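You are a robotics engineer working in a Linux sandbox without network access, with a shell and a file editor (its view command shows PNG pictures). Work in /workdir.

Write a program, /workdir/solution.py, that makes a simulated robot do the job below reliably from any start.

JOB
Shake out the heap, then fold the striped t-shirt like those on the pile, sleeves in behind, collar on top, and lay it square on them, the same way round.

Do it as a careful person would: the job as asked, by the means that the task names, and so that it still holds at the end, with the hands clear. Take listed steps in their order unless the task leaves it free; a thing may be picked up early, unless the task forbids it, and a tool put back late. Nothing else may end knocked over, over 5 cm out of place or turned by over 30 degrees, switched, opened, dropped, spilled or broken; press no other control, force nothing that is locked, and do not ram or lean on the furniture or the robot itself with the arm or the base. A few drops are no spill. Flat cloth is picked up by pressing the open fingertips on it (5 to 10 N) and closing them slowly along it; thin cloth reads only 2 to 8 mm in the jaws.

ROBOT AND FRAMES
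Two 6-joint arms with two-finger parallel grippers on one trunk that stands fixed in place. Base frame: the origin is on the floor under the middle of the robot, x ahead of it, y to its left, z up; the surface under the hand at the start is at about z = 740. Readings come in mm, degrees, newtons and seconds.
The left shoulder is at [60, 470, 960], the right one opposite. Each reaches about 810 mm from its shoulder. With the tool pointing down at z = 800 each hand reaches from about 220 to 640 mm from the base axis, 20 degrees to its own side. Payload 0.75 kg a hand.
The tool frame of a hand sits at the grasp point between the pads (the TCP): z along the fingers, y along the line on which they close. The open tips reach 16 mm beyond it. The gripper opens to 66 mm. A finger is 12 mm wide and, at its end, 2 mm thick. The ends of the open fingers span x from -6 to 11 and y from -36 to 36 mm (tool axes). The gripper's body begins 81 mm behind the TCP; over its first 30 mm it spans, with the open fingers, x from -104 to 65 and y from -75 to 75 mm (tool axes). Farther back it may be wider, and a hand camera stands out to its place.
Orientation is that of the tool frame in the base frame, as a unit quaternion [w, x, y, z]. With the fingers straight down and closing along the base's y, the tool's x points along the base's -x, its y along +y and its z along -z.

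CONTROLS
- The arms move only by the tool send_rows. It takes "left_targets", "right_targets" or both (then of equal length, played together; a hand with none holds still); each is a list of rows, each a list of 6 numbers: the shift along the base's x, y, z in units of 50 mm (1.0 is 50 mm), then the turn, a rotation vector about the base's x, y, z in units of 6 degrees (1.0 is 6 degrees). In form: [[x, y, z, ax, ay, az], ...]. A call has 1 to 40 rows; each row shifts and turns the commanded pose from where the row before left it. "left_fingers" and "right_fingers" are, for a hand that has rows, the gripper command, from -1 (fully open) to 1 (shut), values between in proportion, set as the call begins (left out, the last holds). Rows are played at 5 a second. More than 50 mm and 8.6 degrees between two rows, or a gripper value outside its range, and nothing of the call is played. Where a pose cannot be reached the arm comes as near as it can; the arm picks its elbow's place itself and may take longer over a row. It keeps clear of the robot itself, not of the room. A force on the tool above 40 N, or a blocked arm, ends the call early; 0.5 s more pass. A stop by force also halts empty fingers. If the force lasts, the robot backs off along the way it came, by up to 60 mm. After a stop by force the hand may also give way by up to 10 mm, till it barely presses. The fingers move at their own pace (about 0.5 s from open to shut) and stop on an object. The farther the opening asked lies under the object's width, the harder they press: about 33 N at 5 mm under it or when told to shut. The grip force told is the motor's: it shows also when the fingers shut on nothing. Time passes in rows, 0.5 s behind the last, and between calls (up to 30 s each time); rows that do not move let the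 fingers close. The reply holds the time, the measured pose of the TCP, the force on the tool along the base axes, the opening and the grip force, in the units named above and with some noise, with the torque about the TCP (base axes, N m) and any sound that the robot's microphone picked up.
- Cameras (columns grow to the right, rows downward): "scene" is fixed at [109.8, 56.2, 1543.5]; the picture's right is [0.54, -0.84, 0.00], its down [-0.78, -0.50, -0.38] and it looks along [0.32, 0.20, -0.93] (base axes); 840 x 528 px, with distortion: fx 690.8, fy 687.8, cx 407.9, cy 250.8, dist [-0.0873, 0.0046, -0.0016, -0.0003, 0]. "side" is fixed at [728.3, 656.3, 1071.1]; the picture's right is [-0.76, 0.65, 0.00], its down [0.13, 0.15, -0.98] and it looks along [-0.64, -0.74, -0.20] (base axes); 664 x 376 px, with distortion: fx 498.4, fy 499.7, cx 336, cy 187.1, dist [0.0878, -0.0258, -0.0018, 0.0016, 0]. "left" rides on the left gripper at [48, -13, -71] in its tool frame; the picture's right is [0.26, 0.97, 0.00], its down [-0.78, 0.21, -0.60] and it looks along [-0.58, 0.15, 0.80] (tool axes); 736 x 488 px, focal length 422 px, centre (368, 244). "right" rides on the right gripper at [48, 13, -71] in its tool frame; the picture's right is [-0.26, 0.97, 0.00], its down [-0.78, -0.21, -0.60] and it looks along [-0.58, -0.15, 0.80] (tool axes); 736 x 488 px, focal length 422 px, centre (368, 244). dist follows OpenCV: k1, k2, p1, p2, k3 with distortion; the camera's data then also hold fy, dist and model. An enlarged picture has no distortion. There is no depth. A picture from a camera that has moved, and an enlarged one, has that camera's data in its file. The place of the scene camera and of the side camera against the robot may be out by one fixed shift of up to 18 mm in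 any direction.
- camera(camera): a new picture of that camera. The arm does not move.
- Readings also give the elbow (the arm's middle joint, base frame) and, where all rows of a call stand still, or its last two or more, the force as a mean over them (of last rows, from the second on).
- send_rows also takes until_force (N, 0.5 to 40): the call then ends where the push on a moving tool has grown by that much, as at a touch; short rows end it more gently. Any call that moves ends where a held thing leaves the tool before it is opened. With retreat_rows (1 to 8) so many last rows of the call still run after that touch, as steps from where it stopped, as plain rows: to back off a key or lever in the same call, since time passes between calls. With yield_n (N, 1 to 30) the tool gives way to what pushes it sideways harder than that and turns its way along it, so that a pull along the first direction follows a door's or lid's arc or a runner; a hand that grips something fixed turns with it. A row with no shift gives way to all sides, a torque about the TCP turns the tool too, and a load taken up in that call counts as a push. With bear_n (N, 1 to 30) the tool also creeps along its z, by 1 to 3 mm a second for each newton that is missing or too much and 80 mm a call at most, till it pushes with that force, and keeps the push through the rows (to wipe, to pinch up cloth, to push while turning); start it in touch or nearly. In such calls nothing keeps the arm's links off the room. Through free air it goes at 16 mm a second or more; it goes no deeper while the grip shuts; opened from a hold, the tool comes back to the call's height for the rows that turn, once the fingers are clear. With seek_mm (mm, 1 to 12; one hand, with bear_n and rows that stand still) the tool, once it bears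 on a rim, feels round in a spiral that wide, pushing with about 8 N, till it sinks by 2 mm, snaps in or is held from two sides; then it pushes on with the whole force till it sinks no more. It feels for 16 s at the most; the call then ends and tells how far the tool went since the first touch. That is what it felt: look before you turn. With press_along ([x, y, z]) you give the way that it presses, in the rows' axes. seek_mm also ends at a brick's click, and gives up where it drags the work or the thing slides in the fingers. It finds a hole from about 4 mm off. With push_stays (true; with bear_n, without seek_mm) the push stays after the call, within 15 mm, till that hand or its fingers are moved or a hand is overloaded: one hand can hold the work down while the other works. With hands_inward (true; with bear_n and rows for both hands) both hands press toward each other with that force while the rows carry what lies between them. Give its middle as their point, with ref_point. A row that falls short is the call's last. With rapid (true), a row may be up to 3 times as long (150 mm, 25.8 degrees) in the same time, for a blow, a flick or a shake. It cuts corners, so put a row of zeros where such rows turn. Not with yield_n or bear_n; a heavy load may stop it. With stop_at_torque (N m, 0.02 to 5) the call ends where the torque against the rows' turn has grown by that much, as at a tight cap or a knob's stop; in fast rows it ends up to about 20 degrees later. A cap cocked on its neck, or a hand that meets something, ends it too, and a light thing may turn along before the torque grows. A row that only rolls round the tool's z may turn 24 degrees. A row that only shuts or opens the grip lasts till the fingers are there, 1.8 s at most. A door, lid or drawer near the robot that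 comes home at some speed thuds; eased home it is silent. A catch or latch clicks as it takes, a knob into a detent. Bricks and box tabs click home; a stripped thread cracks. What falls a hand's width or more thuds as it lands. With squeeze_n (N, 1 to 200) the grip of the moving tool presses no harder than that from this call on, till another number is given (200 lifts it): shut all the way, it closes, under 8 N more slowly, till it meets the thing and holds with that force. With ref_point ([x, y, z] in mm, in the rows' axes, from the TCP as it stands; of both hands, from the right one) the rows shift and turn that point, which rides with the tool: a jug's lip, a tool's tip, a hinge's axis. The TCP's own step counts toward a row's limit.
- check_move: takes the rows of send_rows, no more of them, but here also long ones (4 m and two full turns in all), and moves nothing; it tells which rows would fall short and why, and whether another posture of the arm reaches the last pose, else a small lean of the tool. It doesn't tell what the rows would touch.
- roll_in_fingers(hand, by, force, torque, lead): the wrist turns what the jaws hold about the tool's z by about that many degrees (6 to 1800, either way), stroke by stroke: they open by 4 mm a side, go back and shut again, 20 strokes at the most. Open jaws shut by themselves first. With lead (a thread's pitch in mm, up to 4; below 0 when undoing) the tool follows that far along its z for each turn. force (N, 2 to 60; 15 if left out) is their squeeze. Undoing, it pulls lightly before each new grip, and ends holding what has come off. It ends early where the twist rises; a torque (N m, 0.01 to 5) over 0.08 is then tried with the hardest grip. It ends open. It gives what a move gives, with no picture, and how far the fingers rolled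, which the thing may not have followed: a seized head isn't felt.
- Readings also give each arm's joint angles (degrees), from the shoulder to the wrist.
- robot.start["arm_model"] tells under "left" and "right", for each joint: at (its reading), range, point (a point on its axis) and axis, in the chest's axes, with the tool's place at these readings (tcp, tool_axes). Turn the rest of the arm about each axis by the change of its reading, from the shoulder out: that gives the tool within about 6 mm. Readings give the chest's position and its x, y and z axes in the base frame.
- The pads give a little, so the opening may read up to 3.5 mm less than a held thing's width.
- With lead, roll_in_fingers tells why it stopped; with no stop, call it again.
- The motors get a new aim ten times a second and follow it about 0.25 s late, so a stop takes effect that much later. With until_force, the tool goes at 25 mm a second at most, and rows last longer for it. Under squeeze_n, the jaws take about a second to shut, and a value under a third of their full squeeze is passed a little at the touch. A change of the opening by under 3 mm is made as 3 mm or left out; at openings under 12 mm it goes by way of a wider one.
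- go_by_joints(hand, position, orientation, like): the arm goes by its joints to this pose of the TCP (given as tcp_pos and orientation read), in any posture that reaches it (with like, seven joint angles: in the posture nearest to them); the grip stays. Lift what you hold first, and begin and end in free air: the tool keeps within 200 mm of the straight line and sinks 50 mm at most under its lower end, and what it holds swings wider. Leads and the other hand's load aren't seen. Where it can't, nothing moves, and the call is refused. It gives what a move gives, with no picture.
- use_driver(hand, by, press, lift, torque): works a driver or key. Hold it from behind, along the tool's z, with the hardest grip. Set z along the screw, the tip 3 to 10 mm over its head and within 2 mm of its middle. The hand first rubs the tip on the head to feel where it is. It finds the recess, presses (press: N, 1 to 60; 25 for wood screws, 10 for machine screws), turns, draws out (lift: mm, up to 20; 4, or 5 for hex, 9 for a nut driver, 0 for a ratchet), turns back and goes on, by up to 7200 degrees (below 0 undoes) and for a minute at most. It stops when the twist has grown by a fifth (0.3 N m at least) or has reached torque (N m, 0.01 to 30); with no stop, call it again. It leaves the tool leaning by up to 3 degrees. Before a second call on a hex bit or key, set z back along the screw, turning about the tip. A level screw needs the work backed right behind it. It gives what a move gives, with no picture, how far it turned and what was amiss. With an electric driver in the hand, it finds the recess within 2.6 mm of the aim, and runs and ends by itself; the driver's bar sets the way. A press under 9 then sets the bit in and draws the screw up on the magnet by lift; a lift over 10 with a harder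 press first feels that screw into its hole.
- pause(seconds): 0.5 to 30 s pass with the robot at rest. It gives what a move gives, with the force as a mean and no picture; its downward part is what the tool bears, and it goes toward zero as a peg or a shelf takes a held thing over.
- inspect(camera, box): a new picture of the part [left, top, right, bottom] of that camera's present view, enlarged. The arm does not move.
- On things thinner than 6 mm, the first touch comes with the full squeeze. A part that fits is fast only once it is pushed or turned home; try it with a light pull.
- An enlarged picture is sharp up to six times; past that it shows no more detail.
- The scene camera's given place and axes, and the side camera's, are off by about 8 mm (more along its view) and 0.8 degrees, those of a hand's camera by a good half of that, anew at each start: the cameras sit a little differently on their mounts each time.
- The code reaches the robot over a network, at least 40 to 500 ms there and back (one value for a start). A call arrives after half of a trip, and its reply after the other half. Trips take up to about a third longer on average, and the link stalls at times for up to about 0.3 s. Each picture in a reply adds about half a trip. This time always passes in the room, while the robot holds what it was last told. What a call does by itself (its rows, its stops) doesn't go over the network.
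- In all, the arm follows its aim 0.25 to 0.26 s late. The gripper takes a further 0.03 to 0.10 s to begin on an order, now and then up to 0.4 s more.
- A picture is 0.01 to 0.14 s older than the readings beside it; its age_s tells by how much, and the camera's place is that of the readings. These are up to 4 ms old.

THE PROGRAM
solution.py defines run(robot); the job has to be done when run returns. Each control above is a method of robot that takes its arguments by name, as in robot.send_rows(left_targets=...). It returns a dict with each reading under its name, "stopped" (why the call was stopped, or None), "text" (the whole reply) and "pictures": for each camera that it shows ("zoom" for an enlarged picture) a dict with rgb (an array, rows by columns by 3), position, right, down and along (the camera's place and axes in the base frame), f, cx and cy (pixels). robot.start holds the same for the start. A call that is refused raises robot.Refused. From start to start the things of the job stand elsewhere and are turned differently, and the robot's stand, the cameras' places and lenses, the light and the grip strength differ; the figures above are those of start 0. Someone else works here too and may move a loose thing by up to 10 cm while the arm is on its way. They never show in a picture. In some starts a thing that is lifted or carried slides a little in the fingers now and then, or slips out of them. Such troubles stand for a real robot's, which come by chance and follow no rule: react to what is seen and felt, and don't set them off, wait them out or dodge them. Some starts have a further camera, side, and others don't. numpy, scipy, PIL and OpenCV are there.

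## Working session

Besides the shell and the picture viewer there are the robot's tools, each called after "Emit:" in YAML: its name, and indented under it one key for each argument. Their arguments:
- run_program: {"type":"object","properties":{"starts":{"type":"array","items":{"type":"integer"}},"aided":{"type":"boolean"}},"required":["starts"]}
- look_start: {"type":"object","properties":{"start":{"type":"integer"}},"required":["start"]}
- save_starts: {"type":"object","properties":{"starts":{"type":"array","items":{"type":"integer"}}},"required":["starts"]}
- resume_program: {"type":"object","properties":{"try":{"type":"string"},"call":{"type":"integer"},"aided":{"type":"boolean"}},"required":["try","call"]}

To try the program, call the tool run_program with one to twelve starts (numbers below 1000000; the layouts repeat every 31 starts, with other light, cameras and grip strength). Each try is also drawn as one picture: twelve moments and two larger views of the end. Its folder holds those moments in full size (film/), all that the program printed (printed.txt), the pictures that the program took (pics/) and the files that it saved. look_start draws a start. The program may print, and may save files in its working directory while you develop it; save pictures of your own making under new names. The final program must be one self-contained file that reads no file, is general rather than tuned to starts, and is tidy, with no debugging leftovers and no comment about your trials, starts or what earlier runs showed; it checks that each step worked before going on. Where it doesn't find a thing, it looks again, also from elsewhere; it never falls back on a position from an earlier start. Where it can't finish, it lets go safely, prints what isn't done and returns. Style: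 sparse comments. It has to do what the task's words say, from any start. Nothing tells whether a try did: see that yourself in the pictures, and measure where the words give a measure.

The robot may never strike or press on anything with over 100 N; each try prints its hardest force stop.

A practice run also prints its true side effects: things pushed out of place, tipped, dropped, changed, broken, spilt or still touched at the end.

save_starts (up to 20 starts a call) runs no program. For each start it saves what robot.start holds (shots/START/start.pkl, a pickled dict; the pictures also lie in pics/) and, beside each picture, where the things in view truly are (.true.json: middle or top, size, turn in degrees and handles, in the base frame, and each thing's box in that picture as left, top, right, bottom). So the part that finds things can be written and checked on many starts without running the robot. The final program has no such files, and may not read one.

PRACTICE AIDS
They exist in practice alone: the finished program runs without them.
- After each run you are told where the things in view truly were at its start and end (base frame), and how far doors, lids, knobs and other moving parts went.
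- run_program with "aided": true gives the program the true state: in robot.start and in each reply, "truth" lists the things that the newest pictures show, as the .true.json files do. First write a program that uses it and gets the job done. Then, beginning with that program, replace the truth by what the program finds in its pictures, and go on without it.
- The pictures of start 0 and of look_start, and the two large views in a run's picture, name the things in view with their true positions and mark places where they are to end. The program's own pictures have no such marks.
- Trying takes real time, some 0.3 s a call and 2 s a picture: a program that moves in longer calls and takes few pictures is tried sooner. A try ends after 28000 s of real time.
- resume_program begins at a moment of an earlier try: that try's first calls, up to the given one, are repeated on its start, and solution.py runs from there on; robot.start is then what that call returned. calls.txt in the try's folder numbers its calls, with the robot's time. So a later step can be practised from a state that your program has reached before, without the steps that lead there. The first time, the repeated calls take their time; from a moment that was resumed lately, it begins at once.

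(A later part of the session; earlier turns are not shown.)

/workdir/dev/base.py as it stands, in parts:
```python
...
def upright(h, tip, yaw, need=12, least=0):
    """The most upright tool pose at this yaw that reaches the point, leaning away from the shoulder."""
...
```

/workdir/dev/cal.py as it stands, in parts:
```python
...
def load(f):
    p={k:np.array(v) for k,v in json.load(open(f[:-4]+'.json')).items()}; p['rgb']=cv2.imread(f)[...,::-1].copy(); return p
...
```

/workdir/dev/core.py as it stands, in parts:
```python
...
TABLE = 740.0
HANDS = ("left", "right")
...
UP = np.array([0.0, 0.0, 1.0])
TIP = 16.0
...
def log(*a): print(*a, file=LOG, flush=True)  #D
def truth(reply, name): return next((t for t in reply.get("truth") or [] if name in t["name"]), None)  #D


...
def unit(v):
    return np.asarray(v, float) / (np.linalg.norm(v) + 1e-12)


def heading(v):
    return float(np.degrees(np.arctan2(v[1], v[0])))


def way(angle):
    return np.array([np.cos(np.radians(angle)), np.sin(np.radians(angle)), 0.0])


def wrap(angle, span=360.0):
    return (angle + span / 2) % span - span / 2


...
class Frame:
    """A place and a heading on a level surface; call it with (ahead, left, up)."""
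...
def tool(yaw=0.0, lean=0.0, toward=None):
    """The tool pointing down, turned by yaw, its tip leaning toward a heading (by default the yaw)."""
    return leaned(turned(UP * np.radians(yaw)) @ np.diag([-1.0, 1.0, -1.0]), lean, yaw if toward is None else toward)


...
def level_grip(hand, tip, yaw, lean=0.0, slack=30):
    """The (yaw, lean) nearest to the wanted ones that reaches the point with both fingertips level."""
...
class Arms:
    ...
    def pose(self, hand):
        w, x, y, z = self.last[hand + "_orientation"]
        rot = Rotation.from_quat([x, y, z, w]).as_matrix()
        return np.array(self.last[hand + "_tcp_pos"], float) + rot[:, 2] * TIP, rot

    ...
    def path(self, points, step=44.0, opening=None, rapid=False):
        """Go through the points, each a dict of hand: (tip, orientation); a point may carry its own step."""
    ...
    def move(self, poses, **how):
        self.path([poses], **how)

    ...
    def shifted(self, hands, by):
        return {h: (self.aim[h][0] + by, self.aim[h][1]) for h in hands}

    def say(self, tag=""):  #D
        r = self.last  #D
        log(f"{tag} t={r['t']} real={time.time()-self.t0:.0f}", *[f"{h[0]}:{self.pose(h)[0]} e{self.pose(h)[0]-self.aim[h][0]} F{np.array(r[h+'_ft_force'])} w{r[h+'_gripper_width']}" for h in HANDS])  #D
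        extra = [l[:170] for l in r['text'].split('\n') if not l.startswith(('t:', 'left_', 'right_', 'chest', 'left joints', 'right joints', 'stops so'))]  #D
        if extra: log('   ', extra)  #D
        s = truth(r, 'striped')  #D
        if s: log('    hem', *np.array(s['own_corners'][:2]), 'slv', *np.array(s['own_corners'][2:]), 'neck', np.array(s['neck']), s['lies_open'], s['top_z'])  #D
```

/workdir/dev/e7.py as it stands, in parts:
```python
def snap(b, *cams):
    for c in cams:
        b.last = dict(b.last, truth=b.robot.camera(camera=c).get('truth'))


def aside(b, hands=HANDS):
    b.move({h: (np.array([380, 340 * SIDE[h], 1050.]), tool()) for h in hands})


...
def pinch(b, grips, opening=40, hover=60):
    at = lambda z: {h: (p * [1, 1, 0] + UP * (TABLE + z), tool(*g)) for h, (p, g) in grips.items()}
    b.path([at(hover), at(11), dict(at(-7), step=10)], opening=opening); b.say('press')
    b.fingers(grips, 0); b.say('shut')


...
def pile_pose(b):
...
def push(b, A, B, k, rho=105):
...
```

View /workdir/runs/014_start13/film.png

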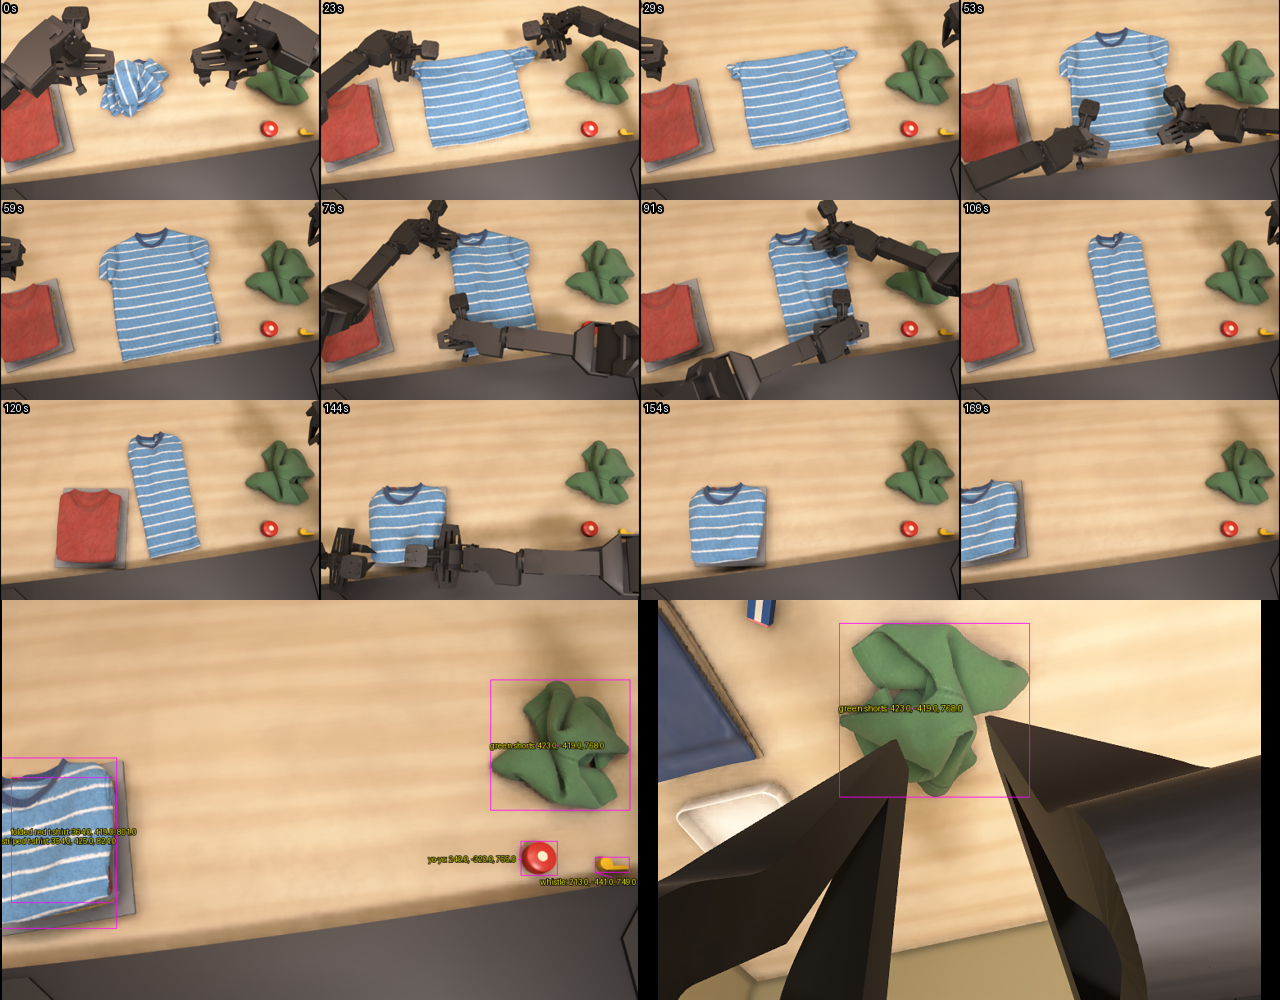

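```bash
cd /workdir
tail -5 runs/014_start9/calls.txt | cut -c1-300; python3 - <<'E'
import glob,re
n=0
for f in sorted(glob.glob('runs/01[0-24]*/log.txt')):
    held=None
    for l in open(f):
        m=re.match(r'(\w+) t=',l)
        if not m: continue
        w=[float(x) for x in re.findall(r' w([\d.-]+)',l)]
        if m[1]=='shut':
            held=w; n+=1
            if min(w)<1.5: print(f,'miss',l[:20],w)
        elif m[1] in('high','laid','under','placed') and held:
            if any(a>1.5 and b<1.5 for a,b in zip(held,w)): print(f,'SLIP',m[1],held,w)
print(n)
E
cat dev/e8.py
```

```text
33 97.1 s camera
34 100.0 s send_rows
35 100.5 s camera
36 105.2 s send_rows
37 108.3 s send_rows
runs/010_start10/log.txt miss shut t=62.7 real=555 [0.0, 0.0]
runs/010_start10/log.txt miss shut t=90.5 real=603 [0.0, 0.0]
runs/010_start13/log.txt miss shut t=69.1 real=562 [0.0, 2.5]
runs/010_start13/log.txt miss shut t=78.9 real=600 [0.0, 0.0]
runs/010_start13/log.txt miss shut t=115.1 real=67 [0.0, 0.0]
runs/010_start2/log.txt miss shut t=65.4 real=571 [0.0, 0.0]
runs/010_start2/log.txt miss shut t=77.0 real=609 [0.0, 0.0]
runs/010_start20/log.txt miss shut t=57.2 real=510 [0.0, 5.7]
runs/010_start20/log.txt miss shut t=67.0 real=588 [0.0, 0.0]
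runs/010_start20/log.txt miss shut t=96.6 real=649 [0.0, 0.0]
runs/010_start21/log.txt miss shut t=64.4 real=572 [0.0, 0.0]
runs/010_start22/log.txt miss shut t=69.3 real=608 [0.0, 0.0]
runs/010_start22/log.txt miss shut t=86.1 real=706 [0.0, 4.4]
runs/010_start27/log.txt SLIP under [5.5, 4.1] [0.0, 2.3]
runs/010_start27/log.txt miss shut t=91.5 real=830 [0.0, 0.0]
runs/010_start28/log.txt miss shut t=62.4 real=573 [0.0, 4.1]
runs/010_start28/log.txt miss shut t=72.7 real=643 [0.0, 0.0]
runs/010_start28/log.txt miss shut t=85.4 real=696 [0.0, 3.4]
runs/010_start28/log.txt miss shut t=106.8 real=78 [0.0, 24.3]
runs/010_start5/log.txt miss shut t=62.3 real=556 [0.0, 0.0]
runs/010_start5/log.txt miss shut t=95.7 real=677 [0.0, 4.3]
runs/010_start6/log.txt miss shut t=64.3 real=546 [0.0, 0.0]
runs/010_start6/log.txt miss shut t=94.4 real=605 [0.0, 0.0]
runs/010_start8/log.txt miss shut t=60.8 real=504 [0.0, 2.7]
runs/010_start8/log.txt miss shut t=72.8 real=583 [0.0, 0.0]
runs/010_start8/log.txt miss shut t=105.1 real=64 [0.0, 0.0]
runs/010_start9/log.txt miss shut t=63.4 real=575 [0.0, 2.0]
runs/010_start9/log.txt miss shut t=74.5 real=641 [0.0, 0.0]
runs/010_start9/log.txt miss shut t=109.7 real=69 [0.0, 0.0]
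runs/014_start2/log.txt miss shut t=77.4 real=650 [0.0, 3.8]
runs/014_start21/log.txt miss shut t=114.2 real=75 [0.0, 3.5]
162


def snap(b, *cams):
    for c in cams:
        b.last = dict(b.last, truth=b.robot.camera(camera=c).get('truth'))


def aside(b, hands=HANDS):
    b.move({h: (np.array([380, 340 * SIDE[h], 1050.]), tool()) for h in hands})


def look(b, tag):
    aside(b); snap(b, 'scene'); b.say(tag)


def pinch(b, grips, opening=40, hover=60):
    at = lambda z: {h: (p * [1, 1, 0] + UP * (TABLE + z), tool(*g)) for h, (p, g) in grips.items()}
    b.path([at(hover), at(11), dict(at(-7), step=10)], opening=opening); b.say('press')
    b.fingers(grips, 0); b.say('shut')


def release(b, hands, opening=30, rise=70):
    b.fingers(hands, opening)
    b.move(b.shifted(hands, UP * rise))


def pair(F, s, w, z, yaw, lean=25, toward=60):
    return {h: (F(s, w * SIDE[h], z), tool(F.angle - yaw * SIDE[h], lean, F.angle - toward * SIDE[h])) for h in HANDS}


def shake(b, top, depth, times):
    top = {h: (p, within_reach(h, p, r)) for h, (p, r) in top.items()}
    low = {h: (p - UP * depth, r) for h, (p, r) in top.items()}
    b.path([low, low, top, top] * times, step=148, rapid=True)


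def flat(p):
    return np.array([p[0], p[1], TABLE], float)


def under(b, F, h, v0, v1, a0=398, a1=58):
    k = SIDE[h]; o = HANDS[h == 'left']
    P = {h: F(-a1, v1 * k), o: F(-a0, v0 * k)}
    G = {g: level_grip(g, P[g], F.angle) for g in HANDS}; log('grips', G)
    pinch(b, {g: (P[g], G[g]) for g in HANDS}, opening=34)
    pts = [(-60, 70), (-145, 140), (-125, 105), (-55, 42), (-8, 18)]
    b.path([{g: (P[g] + F.left * k * w + UP * z, tool(G[g][0], 22, F.angle - 90 * k) if i > 1 else tool(*G[g])) for g in HANDS} for i, (w, z) in enumerate(pts)], step=30); b.say('under')
    release(b, HANDS, 22)
    aside(b)


def pile_pose(b):
    b.move({'left': (np.array([300, 700, 1050.]), tool())}); snap(b, 'scene')
    t = truth(b.last, 'red t')
    if not t:
        b.move({'left': (np.array([250, 450, 1100.]), tool())}); snap(b, 'left'); t = truth(b.last, 'red t')
    log('pile', t['centre'], t['yaw'] + 90)
    return Frame(t['centre'], t['yaw'] + 90)


def push(b, A, B, k, rho=105, lean=25, z=-2, step=20):
    h = 'left'
    c0, a0, c1, a1 = A.origin, A.angle, B.origin, B.angle
    turn = np.radians(a1 - a0); d = c1 - c0
    n = way(heading(d) - (a0 + a1) / 2)
    s = (rho ** 2 * turn / np.linalg.norm(d) + k * 107.5 * n[0]) / n[1]
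    log('push offset', s); s = np.clip(s, max(-85, 280 - min(c0[0], c1[0])), 85)
    def at(f, gap=0, dz=0):
        a = a0 + (a1 - a0) * f
        c = c0 + (way(heading(d) + (f - 1) * (a1 - a0) / 2) * np.linalg.norm(d) * (np.sin(f * turn / 2) / np.sin(turn / 2) if abs(turn) > 1e-3 else f))
        return {h: (c + way(a) * s + way(a + 90) * k * (107.5 + 6 + gap) + UP * (dz + z), tool(a - 90, lean, a - 90 * k))}
    b.path([at(0, 40, 130), at(0, 22, 20), dict(at(0, 22), step=10)], opening=66); b.say('down')
    b.path([at(0)] + [at(f) for f in np.linspace(0, 1, 5)[1:]], step=step); b.say('pushed')
    b.path([at(1, 25, 10), at(1, 45, 140)])


def grab(b, F, a, w, yaw, lean, slack=10):
    P = {h: F(-a, w * SIDE[h]) for h in HANDS}
    G = {h: level_grip(h, P[h], F.angle - yaw * SIDE[h], lean, slack) for h in HANDS}; log('grips', G)
    pinch(b, {h: (P[h], G[h]) for h in HANDS})


def run(robot):
    try:
        work(robot)
    except Exception:
        import traceback; log(traceback.format_exc()); print('EXC')



def probe(b, poses):
    kw = {}
    for h, (p, R) in poses.items():
        p0, R0 = b.aim[h]
        kw[h + '_targets'] = [[*((p - R[:, 2] * TIP - p0 + R0[:, 2] * TIP) / 50), *(np.degrees(turn_between(R0, R)) / 6)]]
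    t = b.robot.check_move(**kw)['text']
    import re
    m = re.search(r'short by ([0-9.]+) mm', t)
    why = 'B' if "robot's body" in t else 'A' if 'other arm' in t else 'R'
    return (why + m.group(1).split('.')[0]) if m else '.', t


def work(robot):
    b = Arms(robot)
    s = truth(robot.start, 'striped'); cx = int(round(s['centre'][0]))
    aside(b)
    if cx == 445:
        b.move({'right': (np.array([300, 60, 900.]), tool()), 'left': (np.array([400, 500, 1050.]), tool())})
        for yaw in (0, 30, 45, 60, 90, -30):
            for lean in (-15, 0, 10, 20, 30):
                log('near', yaw, lean, *[probe(b, {'right': (np.array([x, 70, 733.]), tool(yaw, lean))})[0] for x in (200, 215, 230, 245, 260, 275, 290)])
        log(probe(b, {'right': (np.array([200, 70, 733.]), tool(0, 20))})[1])
        aside(b); O = Frame([0, 0], 0, 0)
        b.move(pair(O, 450, 130, 950, 45, 30, 45))
        for yaw in (0, 20, 45, 60, 90):
            for lean in (15, 30):
                log('pair', yaw, lean, *[probe(b, pair(O, 480, w, 900, yaw, lean, yaw))[0] for w in (40, 50, 60, 70, 80, 90)], '|', *[probe(b, pair(O, 480, w, 900, yaw, lean, 70))[0] for w in (40, 50, 60, 70, 80, 90)])
        aside(b)
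    O = Frame([0, 0], 0, 0)
    for x, w, z, yaw, lean in [(420, 150, 880, 90, 70), (280, 110, 830, 90, 60), (580, 140, 830, 45, 60), (590, 120, 760, 10, 32), (590, 120, 760, 45, 30), (260, 150, 760, 0, 0), (300, 170, 760, 90, 30)]:
        P = pair(O, x, w, z, yaw, lean, yaw)
        try:
            b.path([{h: (p + UP * (930 - z), R) for h, (p, R) in P.items()}, P], opening=66); snap(b, 'scene')
            b.fingers(HANDS, 0); snap(b, 'scene', 'left', 'right')
            log('CAL', x, w, z, yaw, lean, *[round(float(v), 2) for h in HANDS for v in [*b.pose(h)[0], *b.pose(h)[1].ravel()]])
            b.move(b.shifted(HANDS, UP * (930 - z)))
        except Trouble as e:
            log(e); b.move(b.shifted(HANDS, UP * 100))
    aside(b)
    home = pile_pose(b)
    V = [(25, -2, 20), (10, -2, 20), (25, 4, 20), (10, 3, 10)]
    k0 = cx % 4
    for i in range(4):
        lean, z, step = V[(i + k0) % 4]
        for goal, k in ((Frame([335, home.origin[1] - 130], 0), 1), (home, -1)):
            A = pile_pose(b); log('PUSH', lean, z, step, A, goal)
            try:
                push(b, A, goal, k, 105, lean, z, step)
            except Trouble as e:
                b.move(b.shifted(['left'], UP * 150))
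                p0 = np.array([300, 700, 1050.]); b.move({'left': (p0, tool())}); b.aim['left'] = (b.pose('left')[0] + [0, 0, 2], b.pose('left')[1])
    pile_pose(b)
```

```bash
cd /workdir; cat dev/vis0.py dev/vis1.py dev/vis2.py; grep -B3 -A3 'shut t=77.4' runs/014_start2/log.txt | cut -c1-200
```

```text
import pickle,json,glob,numpy as np,cv2,sys
sys.path.insert(0,'dev')
from cal import proj,load
np.set_printoptions(suppress=True,precision=2,linewidth=200)
X,Y=np.meshgrid(np.arange(760,150,-2.),np.arange(760,-400,-2.),indexing='ij')
def top(p,z=745):
    uv=proj(p,np.stack([X,Y,X*0+z],-1)).astype('f4'); return cv2.remap(cv2.GaussianBlur(p['rgb'],(0,0),0.7),uv[...,0],uv[...,1],cv2.INTER_LINEAR)
if __name__=='__main__':
    out=[]
    for s in range(0,40):
        p=pickle.load(open(f'shots/{s}/start.pkl','rb'))['pictures']['scene']; im=top(p).astype(float)+4
        L=np.log(im); f=np.stack([L[...,1]-L[...,0],L[...,2]-L[...,0],L.mean(-1)],-1)
        ok=(im.sum(-1)>15)&(X>220)&(X<720)
        br=ok&(f[...,2]>np.percentile(f[...,2][ok],45)); ref=np.median(f[br],0); q=f-ref
        blue=q[...,1]>0.7; red=q[...,0]<-0.35; green=(q[...,0]>0.33)&(q[...,1]<0.45)&(q[...,0]>q[...,1]*0.75)
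        if s%4==0: print(s,'ref',ref,'blue',np.median(q[blue&ok],0),'red',np.median(q[red&ok],0) if (red&ok).any() else 0,'green',np.median(q[green&ok],0) if (green&ok).any() else 0,'table sd',np.percentile(q[br],[15,85],axis=0).T.ravel())
        v=np.clip(im*(150/np.exp(ref[2])),0,255).astype('u1')//2; v[blue]=(0,80,255); v[red]=(255,0,0); v[green]=(0,255,0)
        out.append(cv2.resize(v,(290,152),interpolation=cv2.INTER_AREA)[...,::-1])
    cv2.imwrite('view/a.jpg',np.vstack([np.hstack(out[i:i+5]) for i in range(0,40,5)]))
import sys,re; sys.path.insert(0,'dev')
from vis0 import *
np.set_printoptions(precision=0)
num=lambda s:[np.array(x.split(),float) for x in re.findall(r'\[([-0-9. ]+)\]',s)]
def feats(p,z=745):
    im=top(p,z).astype(float)+4; L=np.log(im); f=np.stack([L[...,1]-L[...,0],L[...,2]-L[...,0],L.mean(-1)],-1)
    ok=(im.sum(-1)>15)&(X>220)&(X<720); br=ok&(f[...,2]>np.percentile(f[...,2][ok],45)); return f-np.median(f[br],0)
for s in (5,21,22,28,6,8,9,10,13,20,2,27):
    d=f'runs/012_start{s}'; L=open(d+'/log.txt').read().split('\n'); fs=sorted(glob.glob(d+'/pics/*scene.png'))[1:3]
    T=[num(L[i+1]) for i,l in enumerate(L) if l.startswith(('first','second'))]; out=[]
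    for f,t in zip(fs,T):
        q=feats(load(f),746); m=cv2.morphologyEx(((q[...,1]>0.5)&(q[...,2]>-1.0)&(X>175)).astype('u1'),cv2.MORPH_CLOSE,np.ones((9,9))); m=cv2.morphologyEx(m,cv2.MORPH_OPEN,np.ones((3,3)))
        n,lab,st,_=cv2.connectedComponentsWithStats(m); m=lab==1+st[1:,4].argmax(); P=np.stack([X[m],Y[m]],1)
        for k,c in zip((1,-1),t[:2]):
            sc=P@np.array([-1,k]); out.append(P[sc>sc.max()-5].mean(0)-c[:2])
    print(s,*out)
import sys,re; sys.path.insert(0,'dev')
from vis0 import *
from scipy.optimize import minimize
np.set_printoptions(precision=0)
def classes(p,z):
    uv=proj(p,np.stack([X,Y,X*0+z],-1)).astype('f4'); ahead=(np.stack([X,Y,X*0+z],-1)-p['position'])@p['along']>10
    im=cv2.remap(p['rgb'],uv[...,0],uv[...,1],cv2.INTER_LINEAR).astype(float)+4; L=np.log(im)
    known=(im.max(-1)>75)&ahead; red=known&(L[...,1]-L[...,0]<-0.5)
    return red,cv2.erode(known.astype('u1'),np.ones((3,3)))>0
def fit(red,known,c,a):
    edge=known&(cv2.morphologyEx(red.astype('u1'),cv2.MORPH_GRADIENT,np.ones((7,7)))>0)&(np.hypot(X-c[0],Y-c[1])<200)
    P=np.stack([X[edge],Y[edge]],1); r=red[edge]*2-1.
    def cost(v):
        t=np.radians(v[2]); d=P-v[:2]; s=d@[np.cos(t),np.sin(t)]; w=d@[-np.sin(t),np.cos(t)]
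        return -(r*np.tanh(np.minimum(112-abs(s),94-abs(w))/3)).sum()
    return min((minimize(cost,[c[0]+i,c[1]+j,a],method='Nelder-Mead',options=dict(initial_simplex=np.array([c[0]+i,c[1]+j,a])+np.array([[0,0,0],[6,0,0],[0,6,0],[0,0,3]]))) for i in(-15,0,15) for j in (-15,0,15)),key=lambda r:r.fun).x
for s in range(40):
    st=pickle.load(open(f'shots/{s}/start.pkl','rb')); T=[t for f in glob.glob(f'shots/{s}/pics/*.true.json') for t in json.load(open(f))['things'] if 'red t' in t['name']]
    if not T: continue
    t=T[0]; p=st['pictures']['left']; red,known=classes(p,806)
    if red.sum()*4<15000: continue
    v=fit(red,known,t['centre'],t['yaw']+90); print(s,np.array(st['left_tcp_pos']),v-[*t['centre'][:2],t['yaw']+90],red.sum()*4,end=' | ')
grips {'left': (29.862929018645342, -8), 'right': (4.862929018645343, 32)}
press t=71.7 real=597 l:[251. -90. 746.] e[ 1. -3. 13.] F[  7. -19.  12.] w34.0 r:[591. -96. 745.] e[ 1. -1. 12.] F[-12. -10.  13.] w33.8
    hem [210.  20. 742.] [ 220. -169.  744.] slv [ 525. -151.  748.] [518.  15. 741.] neck [636.  -1. 742.] 0.69 766.0
shut t=77.4 real=650 l:[249. -89. 745.] e[-1. -2. 12.] F[ 1. -3. 12.] w0.0 r:[592. -96. 745.] e[ 3.  0. 12.] F[-8. -5. 11.] w3.8
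    hem [210.  20. 742.] [ 225. -173.  744.] slv [ 528. -148.  748.] [518.  15. 741.] neck [635.  -7. 742.] 0.67 768.0
under t=81.8 real=698 l:[249. -76. 760.] e[-1.  3.  2.] F[-4. 10.  4.] w0.0 r:[590. -88. 761.] e[0. 0. 3.] F[2. 2. 3.] w3.2
    hem [217.  14. 742.] [ 324. -168.  750.] slv [584. -39. 741.] [518.  15. 741.] neck [635.  -8. 746.] 0.49 777.0
```

```bash
cd /workdir; python3 - <<'E'
s=open('dev/e7.py').read()
head=s[:s.index("def pinch(")]
pile=s[s.index("def pile_pose("):s.index("def push(")]
body='''
def flat(p):
    return np.array([p[0], p[1], TABLE], float)


def resync(b, h, tip, rot):
    q = Rotation.from_matrix(rot).as_quat()
    b.last = b.robot.go_by_joints(hand=h, position=list(tip - rot[:, 2] * TIP), orientation=[q[3], *q[:3]], like=b.last[h + '_joint angles'])
    b.aim[h] = (tip, rot); b.say('resync')


def stroke(b, pile, travel, turn, V):
    lean, z, step, flip = V
    k = -np.sign(travel)
    def board(f):
        chord = travel * f * np.sinc(np.radians(turn) * f / 2 / np.pi)
        return Frame(pile.origin + way(pile.angle + turn * f / 2 + 90) * chord, pile.angle + turn * f)
    while True:
        s = np.clip(105 ** 2 * np.radians(turn) / travel, -80, 80)
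        if min(board(f)(s, k * 113)[0] for f in (0, 1)) > 265 or abs(turn) < 1: break
        turn *= 0.9
    def at(f, gap=0, dz=0):
        F = board(f)
        return {'left': (F(s, k * (113.5 + gap), dz + z), tool(F.angle - 90 * (k if flip else 1), lean, F.angle - 90 * k))}
    b.path([at(0, 35, 130), at(0, 20, 20), dict(at(0, 20), step=10)], opening=66)
    b.path([at(f) for f in np.linspace(0, 1, 5)], step=step); b.say('pushed')
    b.path([at(1, 25, 10), at(1, 40, 130)])
    return board(1)


def see(b):
    b.move({'left': (np.array([330, min(620, b.aim['left'][0][1]), 1080.]), tool(-90))}); snap(b, 'left')
    t = truth(b.last, 'red t'); bd = truth(b.last, 'board'); log('   red', t['centre'], t['yaw'] + 90, 'board', bd and (bd['centre'], bd['yaw'] + 90))
    t = bd or t
    return Frame(t['centre'], t['yaw'] + 90)


def run(robot):
    try:
        work(robot)
    except Exception:
        import traceback; log(traceback.format_exc()); print('EXC')


def work(robot):
    b = Arms(robot)
    s = truth(robot.start, 'striped')
    A, B, c = flat(s['own_corners'][2]), flat(s['own_corners'][3]), flat(s['centre'])
    aside(b); snap(b, 'scene')
    A = A + unit(c - A) * 14; B = B + unit(c - B) * 10
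    G = {'left': (B, level_grip('left', B, -90 + wrap(heading(B - c) + 90, 180), 20, 45)), 'right': (A, level_grip('right', A, 90 + wrap(heading(A - c) - 90, 180), 20, 60))}
    for z in (130, 80, 45):
        b.move({h: (p + UP * z, tool(*g)) for h, (p, g) in G.items()}, opening=66); snap(b, 'left', 'right')
        log('HOVER', z, *[round(float(v), 2) for h in HANDS for v in [*b.pose(h)[0], *b.pose(h)[1].ravel()]])
    b.move(b.shifted(HANDS, UP * 130)); aside(b)
    b.move({'left': (np.array([330, 450, 1080.]), tool(-90))})
    VS = [(10, -2, 20, 0), (10, 3, 10, 0), (0, -2, 20, 0), (18, 3, 10, 1), (18, 6, 20, 1), (10, 6, 20, 1)]
    k0 = int(c[0]) % 6
    P = home = see(b)
    near = c[1] + 300
    for i in range(6):
        V = VS[(i + k0) % 6]
        far = max(home.origin[1], near + 170); ang = [home.angle, 25, -25][i % 3]
        for step in range(4):
            if step == 0: turn = -P.angle; travel = -max(30, abs(np.radians(turn)) * 105 ** 2 / 70)
            if step == 1: turn = -P.angle; travel = min(-20, near - P.origin[1])
            if step == 2: turn = 0; travel = max(20, far - P.origin[1] - abs(np.radians(ang)) * 105 ** 2 / 70)
            if step == 3: turn = ang - P.angle; travel = max(30, abs(np.radians(turn)) * 105 ** 2 / 70)
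            try:
                E = stroke(b, P, travel, turn, V); ok = 1
            except Trouble:
                ok = 0; E = P
                b.move(b.shifted(['left'], UP * 130)); resync(b, 'left', np.array([330, b.aim['left'][0][1], 1000.]), tool(-90))
            b.move({'left': (np.array([330, E.origin[1], 1050.]), tool(-90))})
            N = see(b); log('STROKE', *V, ok, step, *[round(float(v), 1) for F in (P, E, N) for v in (*F.origin[:2], F.angle)]); P = N
'''
open('dev/e9.py','w').write(head+body)
E
cat dev/core.py dev/e9.py > solution.py; python3 -c "import ast;ast.parse(open('solution.py').read())"; python3 - <<'E'
import pickle
print([k for k in pickle.load(open('/workdir/shots/0/start.pkl','rb'))])
E
```

```text
['stopped', 'text', 't', 'left_tcp_pos', 'left_orientation', 'left_ft_force', 'left_wrist_torque', 'left_gripper_width', 'left_grasp_force', 'left_joint angles', 'left_elbow', 'right_tcp_pos', 'right_orientation', 'right_ft_force', 'right_wrist_torque', 'right_gripper_width', 'right_grasp_force', 'right_joint angles', 'right_elbow', 'chest position', 'chest axes', 'pictures', 'arm_model']
```

Emit:
run_program:
  starts: [36,37,48,51,52,58,59,63,74,87]
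  aided: true

```text
start 36: the program ran to its end; ended at 148 s after 84 calls; force stops 0; side effects: tee board was pushed out of place; picture: runs/015_start36/film.png
truly, at the start (base frame, mm): striped t-shirt middle [445.0, -12.0, 772.0], its own corners (two of the hem, then the upper outer ends) [[366.0, -1.0, 741.0], [439.0, -7.0, 741.0], [474.0, -119.0, 741.0], [406.0, 74.0, 741.0]], the middle of its top edge [522.0, -51.0, 745.0], 20% lying open; folded red t-shirt middle [372.0, 438.0, 801.0], turned -95.0 degrees; folded grey t-shirt middle [375.0, 430.0, 780.0], turned -94.0 degrees; folded yellow t-shirt middle [374.0, 438.0, 759.0], turned -96.0 degrees; t-shirt board middle [375.0, 437.0, 744.0], turned -95.0 degrees; yo-yo middle [240.0, -320.0, 755.0], turned 90.0 degrees; green shorts middle [423.0, -419.0, 768.0], its own corners (two of the hem, then the upper outer ends) [[378.0, -402.0, 741.0], [404.0, -511.0, 741.0], [454.0, -472.0, 743.0], [471.0, -435.0, 741.0]], the middle of its top edge [543.0, -429.0, 756.0], 25% lying open
truly, at the end (base frame, mm): striped t-shirt middle [445.0, -12.0, 772.0], its own corners (two of the hem, then the upper outer ends) [[366.0, -1.0, 741.0], [439.0, -7.0, 741.0], [474.0, -119.0, 741.0], [406.0, 74.0, 741.0]], the middle of its top edge [522.0, -51.0, 745.0], 20% lying open; folded red t-shirt middle [341.0, 386.0, 801.0], turned -90.0 degrees; folded grey t-shirt middle [354.0, 379.0, 780.0], turned -90.0 degrees; folded yellow t-shirt middle [352.0, 384.0, 759.0], turned -91.0 degrees; t-shirt board middle [353.0, 386.0, 744.0], turned -89.0 degrees; green shorts middle [423.0, -419.0, 768.0], its own corners (two of the hem, then the upper outer ends) [[378.0, -402.0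, 741.0], [404.0, -511.0, 741.0], [454.0, -472.0, 743.0], [471.0, -435.0, 741.0]], the middle of its top edge [543.0, -429.0, 756.0], 25% lying open; yo-yo middle [240.0, -320.0, 755.0], turned 90.0 degrees; whistle middle [213.0, -441.0, 749.0], turned -98.0 degrees
EXC

start 37: the program ran to its end; ended at 50 s after 30 calls; force stops 0; side effects: tee board was pushed out of place; picture: runs/015_start37/film.png
truly, at the start (base frame, mm): striped t-shirt middle [483.0, -6.0, 772.0], its own corners (two of the hem, then the upper outer ends) [[404.0, -3.0, 741.0], [477.0, -2.0, 741.0], [522.0, -109.0, 741.0], [436.0, 76.0, 741.0]], the middle of its top edge [564.0, -37.0, 745.0], 21% lying open; yo-yo middle [240.0, -320.0, 755.0], turned 90.0 degrees
truly, at the end (base frame, mm): striped t-shirt middle [483.0, -6.0, 772.0], its own corners (two of the hem, then the upper outer ends) [[404.0, -3.0, 741.0], [477.0, -2.0, 741.0], [522.0, -109.0, 741.0], [436.0, 76.0, 741.0]], the middle of its top edge [564.0, -37.0, 745.0], 21% lying open; folded red t-shirt middle [404.0, 306.0, 801.0], turned -88.0 degrees; folded grey t-shirt middle [411.0, 303.0, 780.0], turned -87.0 degrees; folded yellow t-shirt middle [407.0, 306.0, 759.0], turned -89.0 degrees; t-shirt board middle [408.0, 305.0, 744.0], turned -88.0 degrees; green shorts middle [423.0, -419.0, 768.0], its own corners (two of the hem, then the upper outer ends) [[377.0, -402.0, 741.0], [404.0, -511.0, 741.0], [454.0, -472.0, 743.0], [471.0, -435.0, 741.0]], the middle of its top edge [543.0, -430.0, 756.0], 25% lying open; yo-yo middle [240.0, -320.0, 755.0], turned 90.0 degrees; whistle middle [213.0, -441.0, 749.0], turned -98.0 degrees
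EXC

start 48: the program ran to its end; ended at 79 s after 54 calls; force stops 0; side effects: tee board was pushed out of place; picture: runs/015_start48/film.png
truly, at the start (base frame, mm): striped t-shirt middle [416.0, -12.0, 772.0], its own corners (two of the hem, then the upper outer ends) [[337.0, -6.0, 741.0], [410.0, -8.0, 741.0], [452.0, -117.0, 741.0], [373.0, 72.0, 741.0]], the middle of its top edge [496.0, -46.0, 745.0], 21% lying open; yo-yo middle [240.0, -320.0, 755.0], turned 90.0 degrees; folded red t-shirt middle [383.0, 444.0, 801.0], turned -62.0 degrees; folded grey t-shirt middle [388.0, 437.0, 780.0], turned -61.0 degrees; green shorts middle [423.0, -419.0, 768.0], its own corners (two of the hem, then the upper outer ends) [[377.0, -402.0, 741.0], [404.0, -511.0, 741.0], [454.0, -472.0, 743.0], [471.0, -435.0, 741.0]], the middle of its top edge [543.0, -430.0, 756.0], 25% lying open; folded yellow t-shirt middle [386.0, 445.0, 759.0], turned -63.0 degrees; t-shirt board middle [387.0, 445.0, 744.0], turned -62.0 degrees; whistle middle [213.0, -441.0, 749.0], turned -98.0 degrees
truly, at the end (base frame, mm): striped t-shirt middle [416.0, -12.0, 772.0], its own corners (two of the hem, then the upper outer ends) [[337.0, -6.0, 741.0], [410.0, -8.0, 741.0], [452.0, -117.0, 741.0], [373.0, 72.0, 741.0]], the middle of its top edge [496.0, -46.0, 745.0], 21% lying open; folded red t-shirt middle [392.0, 294.0, 801.0], turned -89.0 degrees; folded grey t-shirt middle [405.0, 284.0, 780.0], turned -90.0 degrees; folded yellow t-shirt middle [402.0, 289.0, 759.0], turned -91.0 degrees; t-shirt board middle [403.0, 295.0, 744.0], turned -88.0 degrees; green shorts middle [423.0, -419.0, 768.0], its own corners (two of the hem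, then the upper outer ends) [[377.0, -402.0, 741.0], [404.0, -511.0, 741.0], [454.0, -472.0, 743.0], [471.0, -435.0, 741.0]], the middle of its top edge [543.0, -430.0, 756.0], 25% lying open; yo-yo middle [240.0, -320.0, 755.0], turned 90.0 degrees; whistle middle [213.0, -441.0, 749.0], turned -98.0 degrees
EXC

start 51: the program ran to its end; ended at 235 s after 134 calls; force stops 0; side effects: tee board was pushed out of place; picture: runs/015_start51/film.png
truly, at the start (base frame, mm): striped t-shirt middle [371.0, 9.0, 772.0], its own corners (two of the hem, then the upper outer ends) [[292.0, 14.0, 741.0], [365.0, 13.0, 741.0], [408.0, -95.0, 741.0], [326.0, 92.0, 741.0]], the middle of its top edge [452.0, -24.0, 745.0], 20% lying open; folded red t-shirt middle [396.0, 425.0, 801.0], turned -99.0 degrees; folded grey t-shirt middle [399.0, 414.0, 780.0], turned -99.0 degrees; folded yellow t-shirt middle [399.0, 425.0, 759.0], turned -100.0 degrees; t-shirt board middle [399.0, 424.0, 744.0], turned -99.0 degrees; yo-yo middle [240.0, -320.0, 755.0], turned 90.0 degrees; green shorts middle [423.0, -419.0, 768.0], its own corners (two of the hem, then the upper outer ends) [[377.0, -402.0, 741.0], [404.0, -511.0, 741.0], [454.0, -472.0, 743.0], [471.0, -435.0, 741.0]], the middle of its top edge [543.0, -430.0, 756.0], 25% lying open; whistle middle [213.0, -441.0, 749.0], turned -98.0 degrees
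truly, at the end (base frame, mm): striped t-shirt middle [371.0, 9.0, 772.0], its own corners (two of the hem, then the upper outer ends) [[292.0, 14.0, 741.0], [365.0, 13.0, 741.0], [408.0, -95.0, 741.0], [326.0, 92.0, 741.0]], the middle of its top edge [452.0, -24.0, 745.0], 20% lying open; folded red t-shirt middle [375.0, 494.0, 801.0], turned -69.0 degrees; folded grey t-shirt middle [388.0, 492.0, 780.0], turned -70.0 degrees; folded yellow t-shirt middle [384.0, 497.0, 759.0], turned -71.0 degrees; t-shirt board middle [386.0, 496.0, 744.0], turned -69.0 degrees; green shorts middle [423.0, -419.0, 768.0], its own corners (two of the hem, then the upper outer ends) [[377.0, -402.0, 741.0], [404.0, -511.0, 741.0], [454.0, -472.0, 743.0], [471.0, -435.0, 741.0]], the middle of its top edge [543.0, -430.0, 756.0], 25% lying open; yo-yo middle [240.0, -320.0, 755.0], turned 90.0 degrees; whistle middle [213.0, -441.0, 749.0], turned -98.0 degrees
EXC

start 52: the program ran to its end; ended at 124 s after 78 calls; force stops 0; side effects: tee board was pushed out of place; picture: runs/015_start52/film.png
truly, at the start (base frame, mm): striped t-shirt middle [421.0, -4.0, 772.0], its own corners (two of the hem, then the upper outer ends) [[343.0, -18.0, 741.0], [414.0, -1.0, 741.0], [481.0, -97.0, 741.0], [358.0, 66.0, 741.0]], the middle of its top edge [507.0, -17.0, 745.0], 21% lying open; yo-yo middle [240.0, -320.0, 755.0], turned 90.0 degrees; green shorts middle [423.0, -419.0, 768.0], its own corners (two of the hem, then the upper outer ends) [[378.0, -402.0, 741.0], [404.0, -511.0, 741.0], [454.0, -472.0, 743.0], [471.0, -435.0, 741.0]], the middle of its top edge [543.0, -429.0, 756.0], 25% lying open; folded red t-shirt middle [380.0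, 468.0, 801.0], turned -120.0 degrees; whistle middle [213.0, -441.0, 749.0], turned -98.0 degrees; folded grey t-shirt middle [379.0, 466.0, 780.0], turned -120.0 degrees; folded yellow t-shirt middle [382.0, 467.0, 759.0], turned -121.0 degrees
truly, at the end (base frame, mm): striped t-shirt middle [421.0, -4.0, 772.0], its own corners (two of the hem, then the upper outer ends) [[343.0, -18.0, 741.0], [414.0, -1.0, 741.0], [481.0, -97.0, 741.0], [358.0, 66.0, 741.0]], the middle of its top edge [507.0, -17.0, 745.0], 21% lying open; folded red t-shirt middle [327.0, 303.0, 801.0], turned -86.0 degrees; folded grey t-shirt middle [336.0, 304.0, 780.0], turned -86.0 degrees; folded yellow t-shirt middle [332.0, 306.0, 759.0], turned -87.0 degrees; t-shirt board middle [334.0, 304.0, 744.0], turned -85.0 degrees; green shorts middle [423.0, -419.0, 768.0], its own corners (two of the hem, then the upper outer ends) [[378.0, -402.0, 741.0], [404.0, -511.0, 741.0], [454.0, -472.0, 743.0], [471.0, -435.0, 741.0]], the middle of its top edge [543.0, -429.0, 756.0], 25% lying open; yo-yo middle [240.0, -320.0, 755.0], turned 90.0 degrees; whistle middle [213.0, -441.0, 749.0], turned -98.0 degrees
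EXC

start 58: the program ran to its end; ended at 53 s after 30 calls; force stops 0; side effects: tee board was pushed out of place; picture: runs/015_start58/film.png
truly, at the start (base frame, mm): striped t-shirt middle [453.0, 12.0, 772.0], its own corners (two of the hem, then the upper outer ends) [[374.0, 21.0, 741.0], [447.0, 16.0, 741.0], [484.0, -94.0, 741.0], [412.0, 97.0, 741.0]], the middle of its top edge [531.0, -25.0, 745.0], 20% lying open; yo-yo middle [240.0, -320.0, 755.0], turned 90.0 degrees; folded red t-shirt middle [395.0, 439.0, 801.0], turned -65.0 degrees; folded grey t-shirt middle [400.0, 432.0, 780.0], turned -65.0 degrees; folded yellow t-shirt middle [397.0, 440.0, 759.0], turned -66.0 degrees
truly, at the end (base frame, mm): striped t-shirt middle [453.0, 12.0, 772.0], its own corners (two of the hem, then the upper outer ends) [[374.0, 21.0, 741.0], [447.0, 16.0, 741.0], [484.0, -94.0, 741.0], [412.0, 97.0, 741.0]], the middle of its top edge [531.0, -25.0, 745.0], 20% lying open; folded red t-shirt middle [414.0, 326.0, 801.0], turned -90.0 degrees; folded grey t-shirt middle [420.0, 322.0, 780.0], turned -89.0 degrees; folded yellow t-shirt middle [417.0, 326.0, 759.0], turned -91.0 degrees; t-shirt board middle [418.0, 325.0, 744.0], turned -90.0 degrees; green shorts middle [423.0, -419.0, 768.0], its own corners (two of the hem, then the upper outer ends) [[377.0, -402.0, 741.0], [404.0, -511.0, 741.0], [454.0, -472.0, 743.0], [471.0, -435.0, 741.0]], the middle of its top edge [543.0, -430.0, 756.0], 25% lying open; yo-yo middle [240.0, -320.0, 755.0], turned 90.0 degrees; whistle middle [213.0, -441.0, 749.0], turned -98.0 degrees
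EXC

start 59: the program ran to its end; ended at 193 s after 110 calls; force stops 0; side effects: none; picture: runs/015_start59/film.png
truly, at the start (base frame, mm): striped t-shirt middle [456.0, -15.0, 772.0], its own corners (two of the hem, then the upper outer ends) [[377.0, -16.0, 741.0], [450.0, -11.0, 741.0], [501.0, -115.0, 741.0], [405.0, 65.0, 741.0]], the middle of its top edge [539.0, -41.0, 745.0], 21% lying open; folded red t-shirt middle [333.0, 418.0, 801.0], turned -61.0 degrees; folded grey t-shirt middle [338.0, 412.0, 780.0], turned -60.0 degrees; folded yellow t-shirt middle [335.0, 419.0, 759.0], turned -62.0 degrees; t-shirt board middle [336.0, 419.0, 744.0], turned -61.0 degrees; yo-yo middle [240.0, -320.0, 755.0], turned 90.0 degrees
truly, at the end (base frame, mm): striped t-shirt middle [456.0, -15.0, 772.0], its own corners (two of the hem, then the upper outer ends) [[377.0, -16.0, 741.0], [450.0, -11.0, 741.0], [501.0, -115.0, 741.0], [405.0, 65.0, 741.0]], the middle of its top edge [539.0, -41.0, 745.0], 21% lying open; folded red t-shirt middle [348.0, 459.0, 801.0], turned -64.0 degrees; folded grey t-shirt middle [360.0, 451.0, 780.0], turned -65.0 degrees; folded yellow t-shirt middle [357.0, 459.0, 759.0], turned -66.0 degrees; t-shirt board middle [356.0, 462.0, 744.0], turned -66.0 degrees; green shorts middle [423.0, -419.0, 768.0], its own corners (two of the hem, then the upper outer ends) [[378.0, -402.0, 741.0], [404.0, -511.0, 741.0], [454.0, -472.0, 743.0], [471.0, -435.0, 741.0]], the middle of its top edge [543.0, -429.0, 756.0], 25% lying open; yo-yo middle [240.0, -320.0, 755.0], turned 90.0 degrees; whistle middle [213.0, -441.0, 749.0], turned -98.0 degrees
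EXC

start 63: the program ran to its end; ended at 270 s after 134 calls; force stops 0; side effects: tee board was pushed out of place; picture: runs/015_start63/film.png
truly, at the start (base frame, mm): striped t-shirt middle [457.0, -31.0, 772.0], its own corners (two of the hem, then the upper outer ends) [[379.0, -47.0, 741.0], [450.0, -29.0, 741.0], [519.0, -122.0, 741.0], [392.0, 37.0, 741.0]], the middle of its top edge [543.0, -43.0, 745.0], 20% lying open; yo-yo middle [240.0, -420.0, 755.0], turned 90.0 degrees; folded red t-shirt middle [328.0, 321.0, 801.0], turned -112.0 degrees; folded grey t-shirt middle [328.0, 316.0, 780.0], turned -111.0 degrees; folded yellow t-shirt middle [331.0, 320.0, 759.0], turned -113.0 degrees; green shorts middle [423.0, -519.0, 768.0], its own corners (two of the hem, then the upper outer ends) [[377.0, -502.0, 741.0], [404.0, -611.0, 741.0], [454.0, -572.0, 743.0], [471.0, -535.0, 741.0]], the middle of its top edge [543.0, -530.0, 756.0], 25% lying open; t-shirt board middle [331.0, 319.0, 744.0], turned -112.0 degrees; whistle middle [213.0, -541.0, 749.0], turned -98.0 degrees
truly, at the end (base frame, mm): striped t-shirt middle [457.0, -31.0, 772.0], its own corners (two of the hem, then the upper outer ends) [[379.0, -47.0, 741.0], [450.0, -29.0, 741.0], [519.0, -122.0, 741.0], [392.0, 37.0, 741.0]], the middle of its top edge [543.0, -43.0, 745.0], 20% lying open; folded red t-shirt middle [303.0, 444.0, 801.0], turned -68.0 degrees; folded grey t-shirt middle [309.0, 441.0, 780.0], turned -67.0 degrees; folded yellow t-shirt middle [305.0, 448.0, 759.0], turned -69.0 degrees; t-shirt board middle [304.0, 449.0, 744.0], turned -70.0 degrees; green shorts middle [423.0, -519.0, 768.0], its own corners (two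 of the hem, then the upper outer ends) [[377.0, -502.0, 741.0], [404.0, -611.0, 741.0], [454.0, -572.0, 743.0], [471.0, -535.0, 741.0]], the middle of its top edge [543.0, -530.0, 756.0], 25% lying open; yo-yo middle [240.0, -420.0, 755.0], turned 90.0 degrees; whistle middle [213.0, -541.0, 749.0], turned -98.0 degrees
EXC

start 74: the program ran to its end; ended at 83 s after 54 calls; force stops 0; side effects: tee board was pushed out of place; picture: runs/015_start74/film.png
truly, at the start (base frame, mm): striped t-shirt middle [440.0, -25.0, 772.0], its own corners (two of the hem, then the upper outer ends) [[369.0, -61.0, 741.0], [432.0, -24.0, 741.0], [525.0, -95.0, 741.0], [359.0, 23.0, 741.0]], the middle of its top edge [526.0, -12.0, 745.0], 20% lying open; folded red t-shirt middle [361.0, 337.0, 801.0], turned -114.0 degrees; folded grey t-shirt middle [361.0, 333.0, 780.0], turned -114.0 degrees; folded yellow t-shirt middle [364.0, 336.0, 759.0], turned -115.0 degrees; t-shirt board middle [364.0, 334.0, 744.0], turned -114.0 degrees; yo-yo middle [240.0, -420.0, 755.0], turned 90.0 degrees
truly, at the end (base frame, mm): striped t-shirt middle [440.0, -25.0, 772.0], its own corners (two of the hem, then the upper outer ends) [[369.0, -61.0, 741.0], [432.0, -24.0, 741.0], [525.0, -95.0, 741.0], [359.0, 23.0, 741.0]], the middle of its top edge [526.0, -12.0, 745.0], 20% lying open; folded red t-shirt middle [342.0, 291.0, 801.0], turned -87.0 degrees; folded grey t-shirt middle [351.0, 285.0, 780.0], turned -87.0 degrees; folded yellow t-shirt middle [347.0, 288.0, 759.0], turned -89.0 degrees; t-shirt board middle [349.0, 286.0, 744.0], turned -89.0 degrees; yo-yo middle [240.0, -420.0, 755.0], turned 90.0 degrees; green shorts middle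 [423.0, -519.0, 768.0], its own corners (two of the hem, then the upper outer ends) [[378.0, -502.0, 741.0], [404.0, -611.0, 741.0], [454.0, -572.0, 743.0], [471.0, -535.0, 741.0]], the middle of its top edge [543.0, -529.0, 756.0], 25% lying open; whistle middle [213.0, -541.0, 749.0], turned -98.0 degrees
EXC

start 87: the program ran to its end; ended at 289 s after 156 calls; force stops 14, the hardest at 56 N; side effects: tee board was pushed out of place; tee pile was pushed out of place; picture: runs/015_start87/film.png
truly, at the start (base frame, mm): striped t-shirt middle [442.0, -118.0, 772.0], its own corners (two of the hem, then the upper outer ends) [[364.0, -133.0, 741.0], [435.0, -116.0, 741.0], [504.0, -210.0, 741.0], [377.0, -49.0, 741.0]], the middle of its top edge [528.0, -130.0, 745.0], 21% lying open; folded red t-shirt middle [385.0, 354.0, 801.0], turned -89.0 degrees; folded grey t-shirt middle [391.0, 350.0, 780.0], turned -89.0 degrees; yo-yo middle [240.0, -420.0, 755.0], turned 90.0 degrees; folded yellow t-shirt middle [388.0, 354.0, 759.0], turned -90.0 degrees; t-shirt board middle [388.0, 353.0, 744.0], turned -90.0 degrees
truly, at the end (base frame, mm): striped t-shirt middle [442.0, -118.0, 772.0], its own corners (two of the hem, then the upper outer ends) [[364.0, -133.0, 741.0], [435.0, -116.0, 741.0], [504.0, -210.0, 741.0], [377.0, -49.0, 741.0]], the middle of its top edge [528.0, -130.0, 745.0], 21% lying open; folded red t-shirt middle [404.0, 128.0, 801.0], turned -92.0 degrees; folded grey t-shirt middle [410.0, 147.0, 780.0], turned -93.0 degrees; folded yellow t-shirt middle [403.0, 176.0, 759.0], turned -92.0 degrees; t-shirt board middle [402.0, 243.0, 744.0], turned -89.0 degrees; yo-yo middle [240.0, -420.0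, 755.0], turned 90.0 degrees; green shorts middle [423.0, -519.0, 768.0], its own corners (two of the hem, then the upper outer ends) [[377.0, -502.0, 741.0], [404.0, -611.0, 741.0], [454.0, -572.0, 743.0], [471.0, -535.0, 741.0]], the middle of its top edge [543.0, -530.0, 756.0], 25% lying open; whistle middle [213.0, -541.0, 749.0], turned -98.0 degrees
EXC
```

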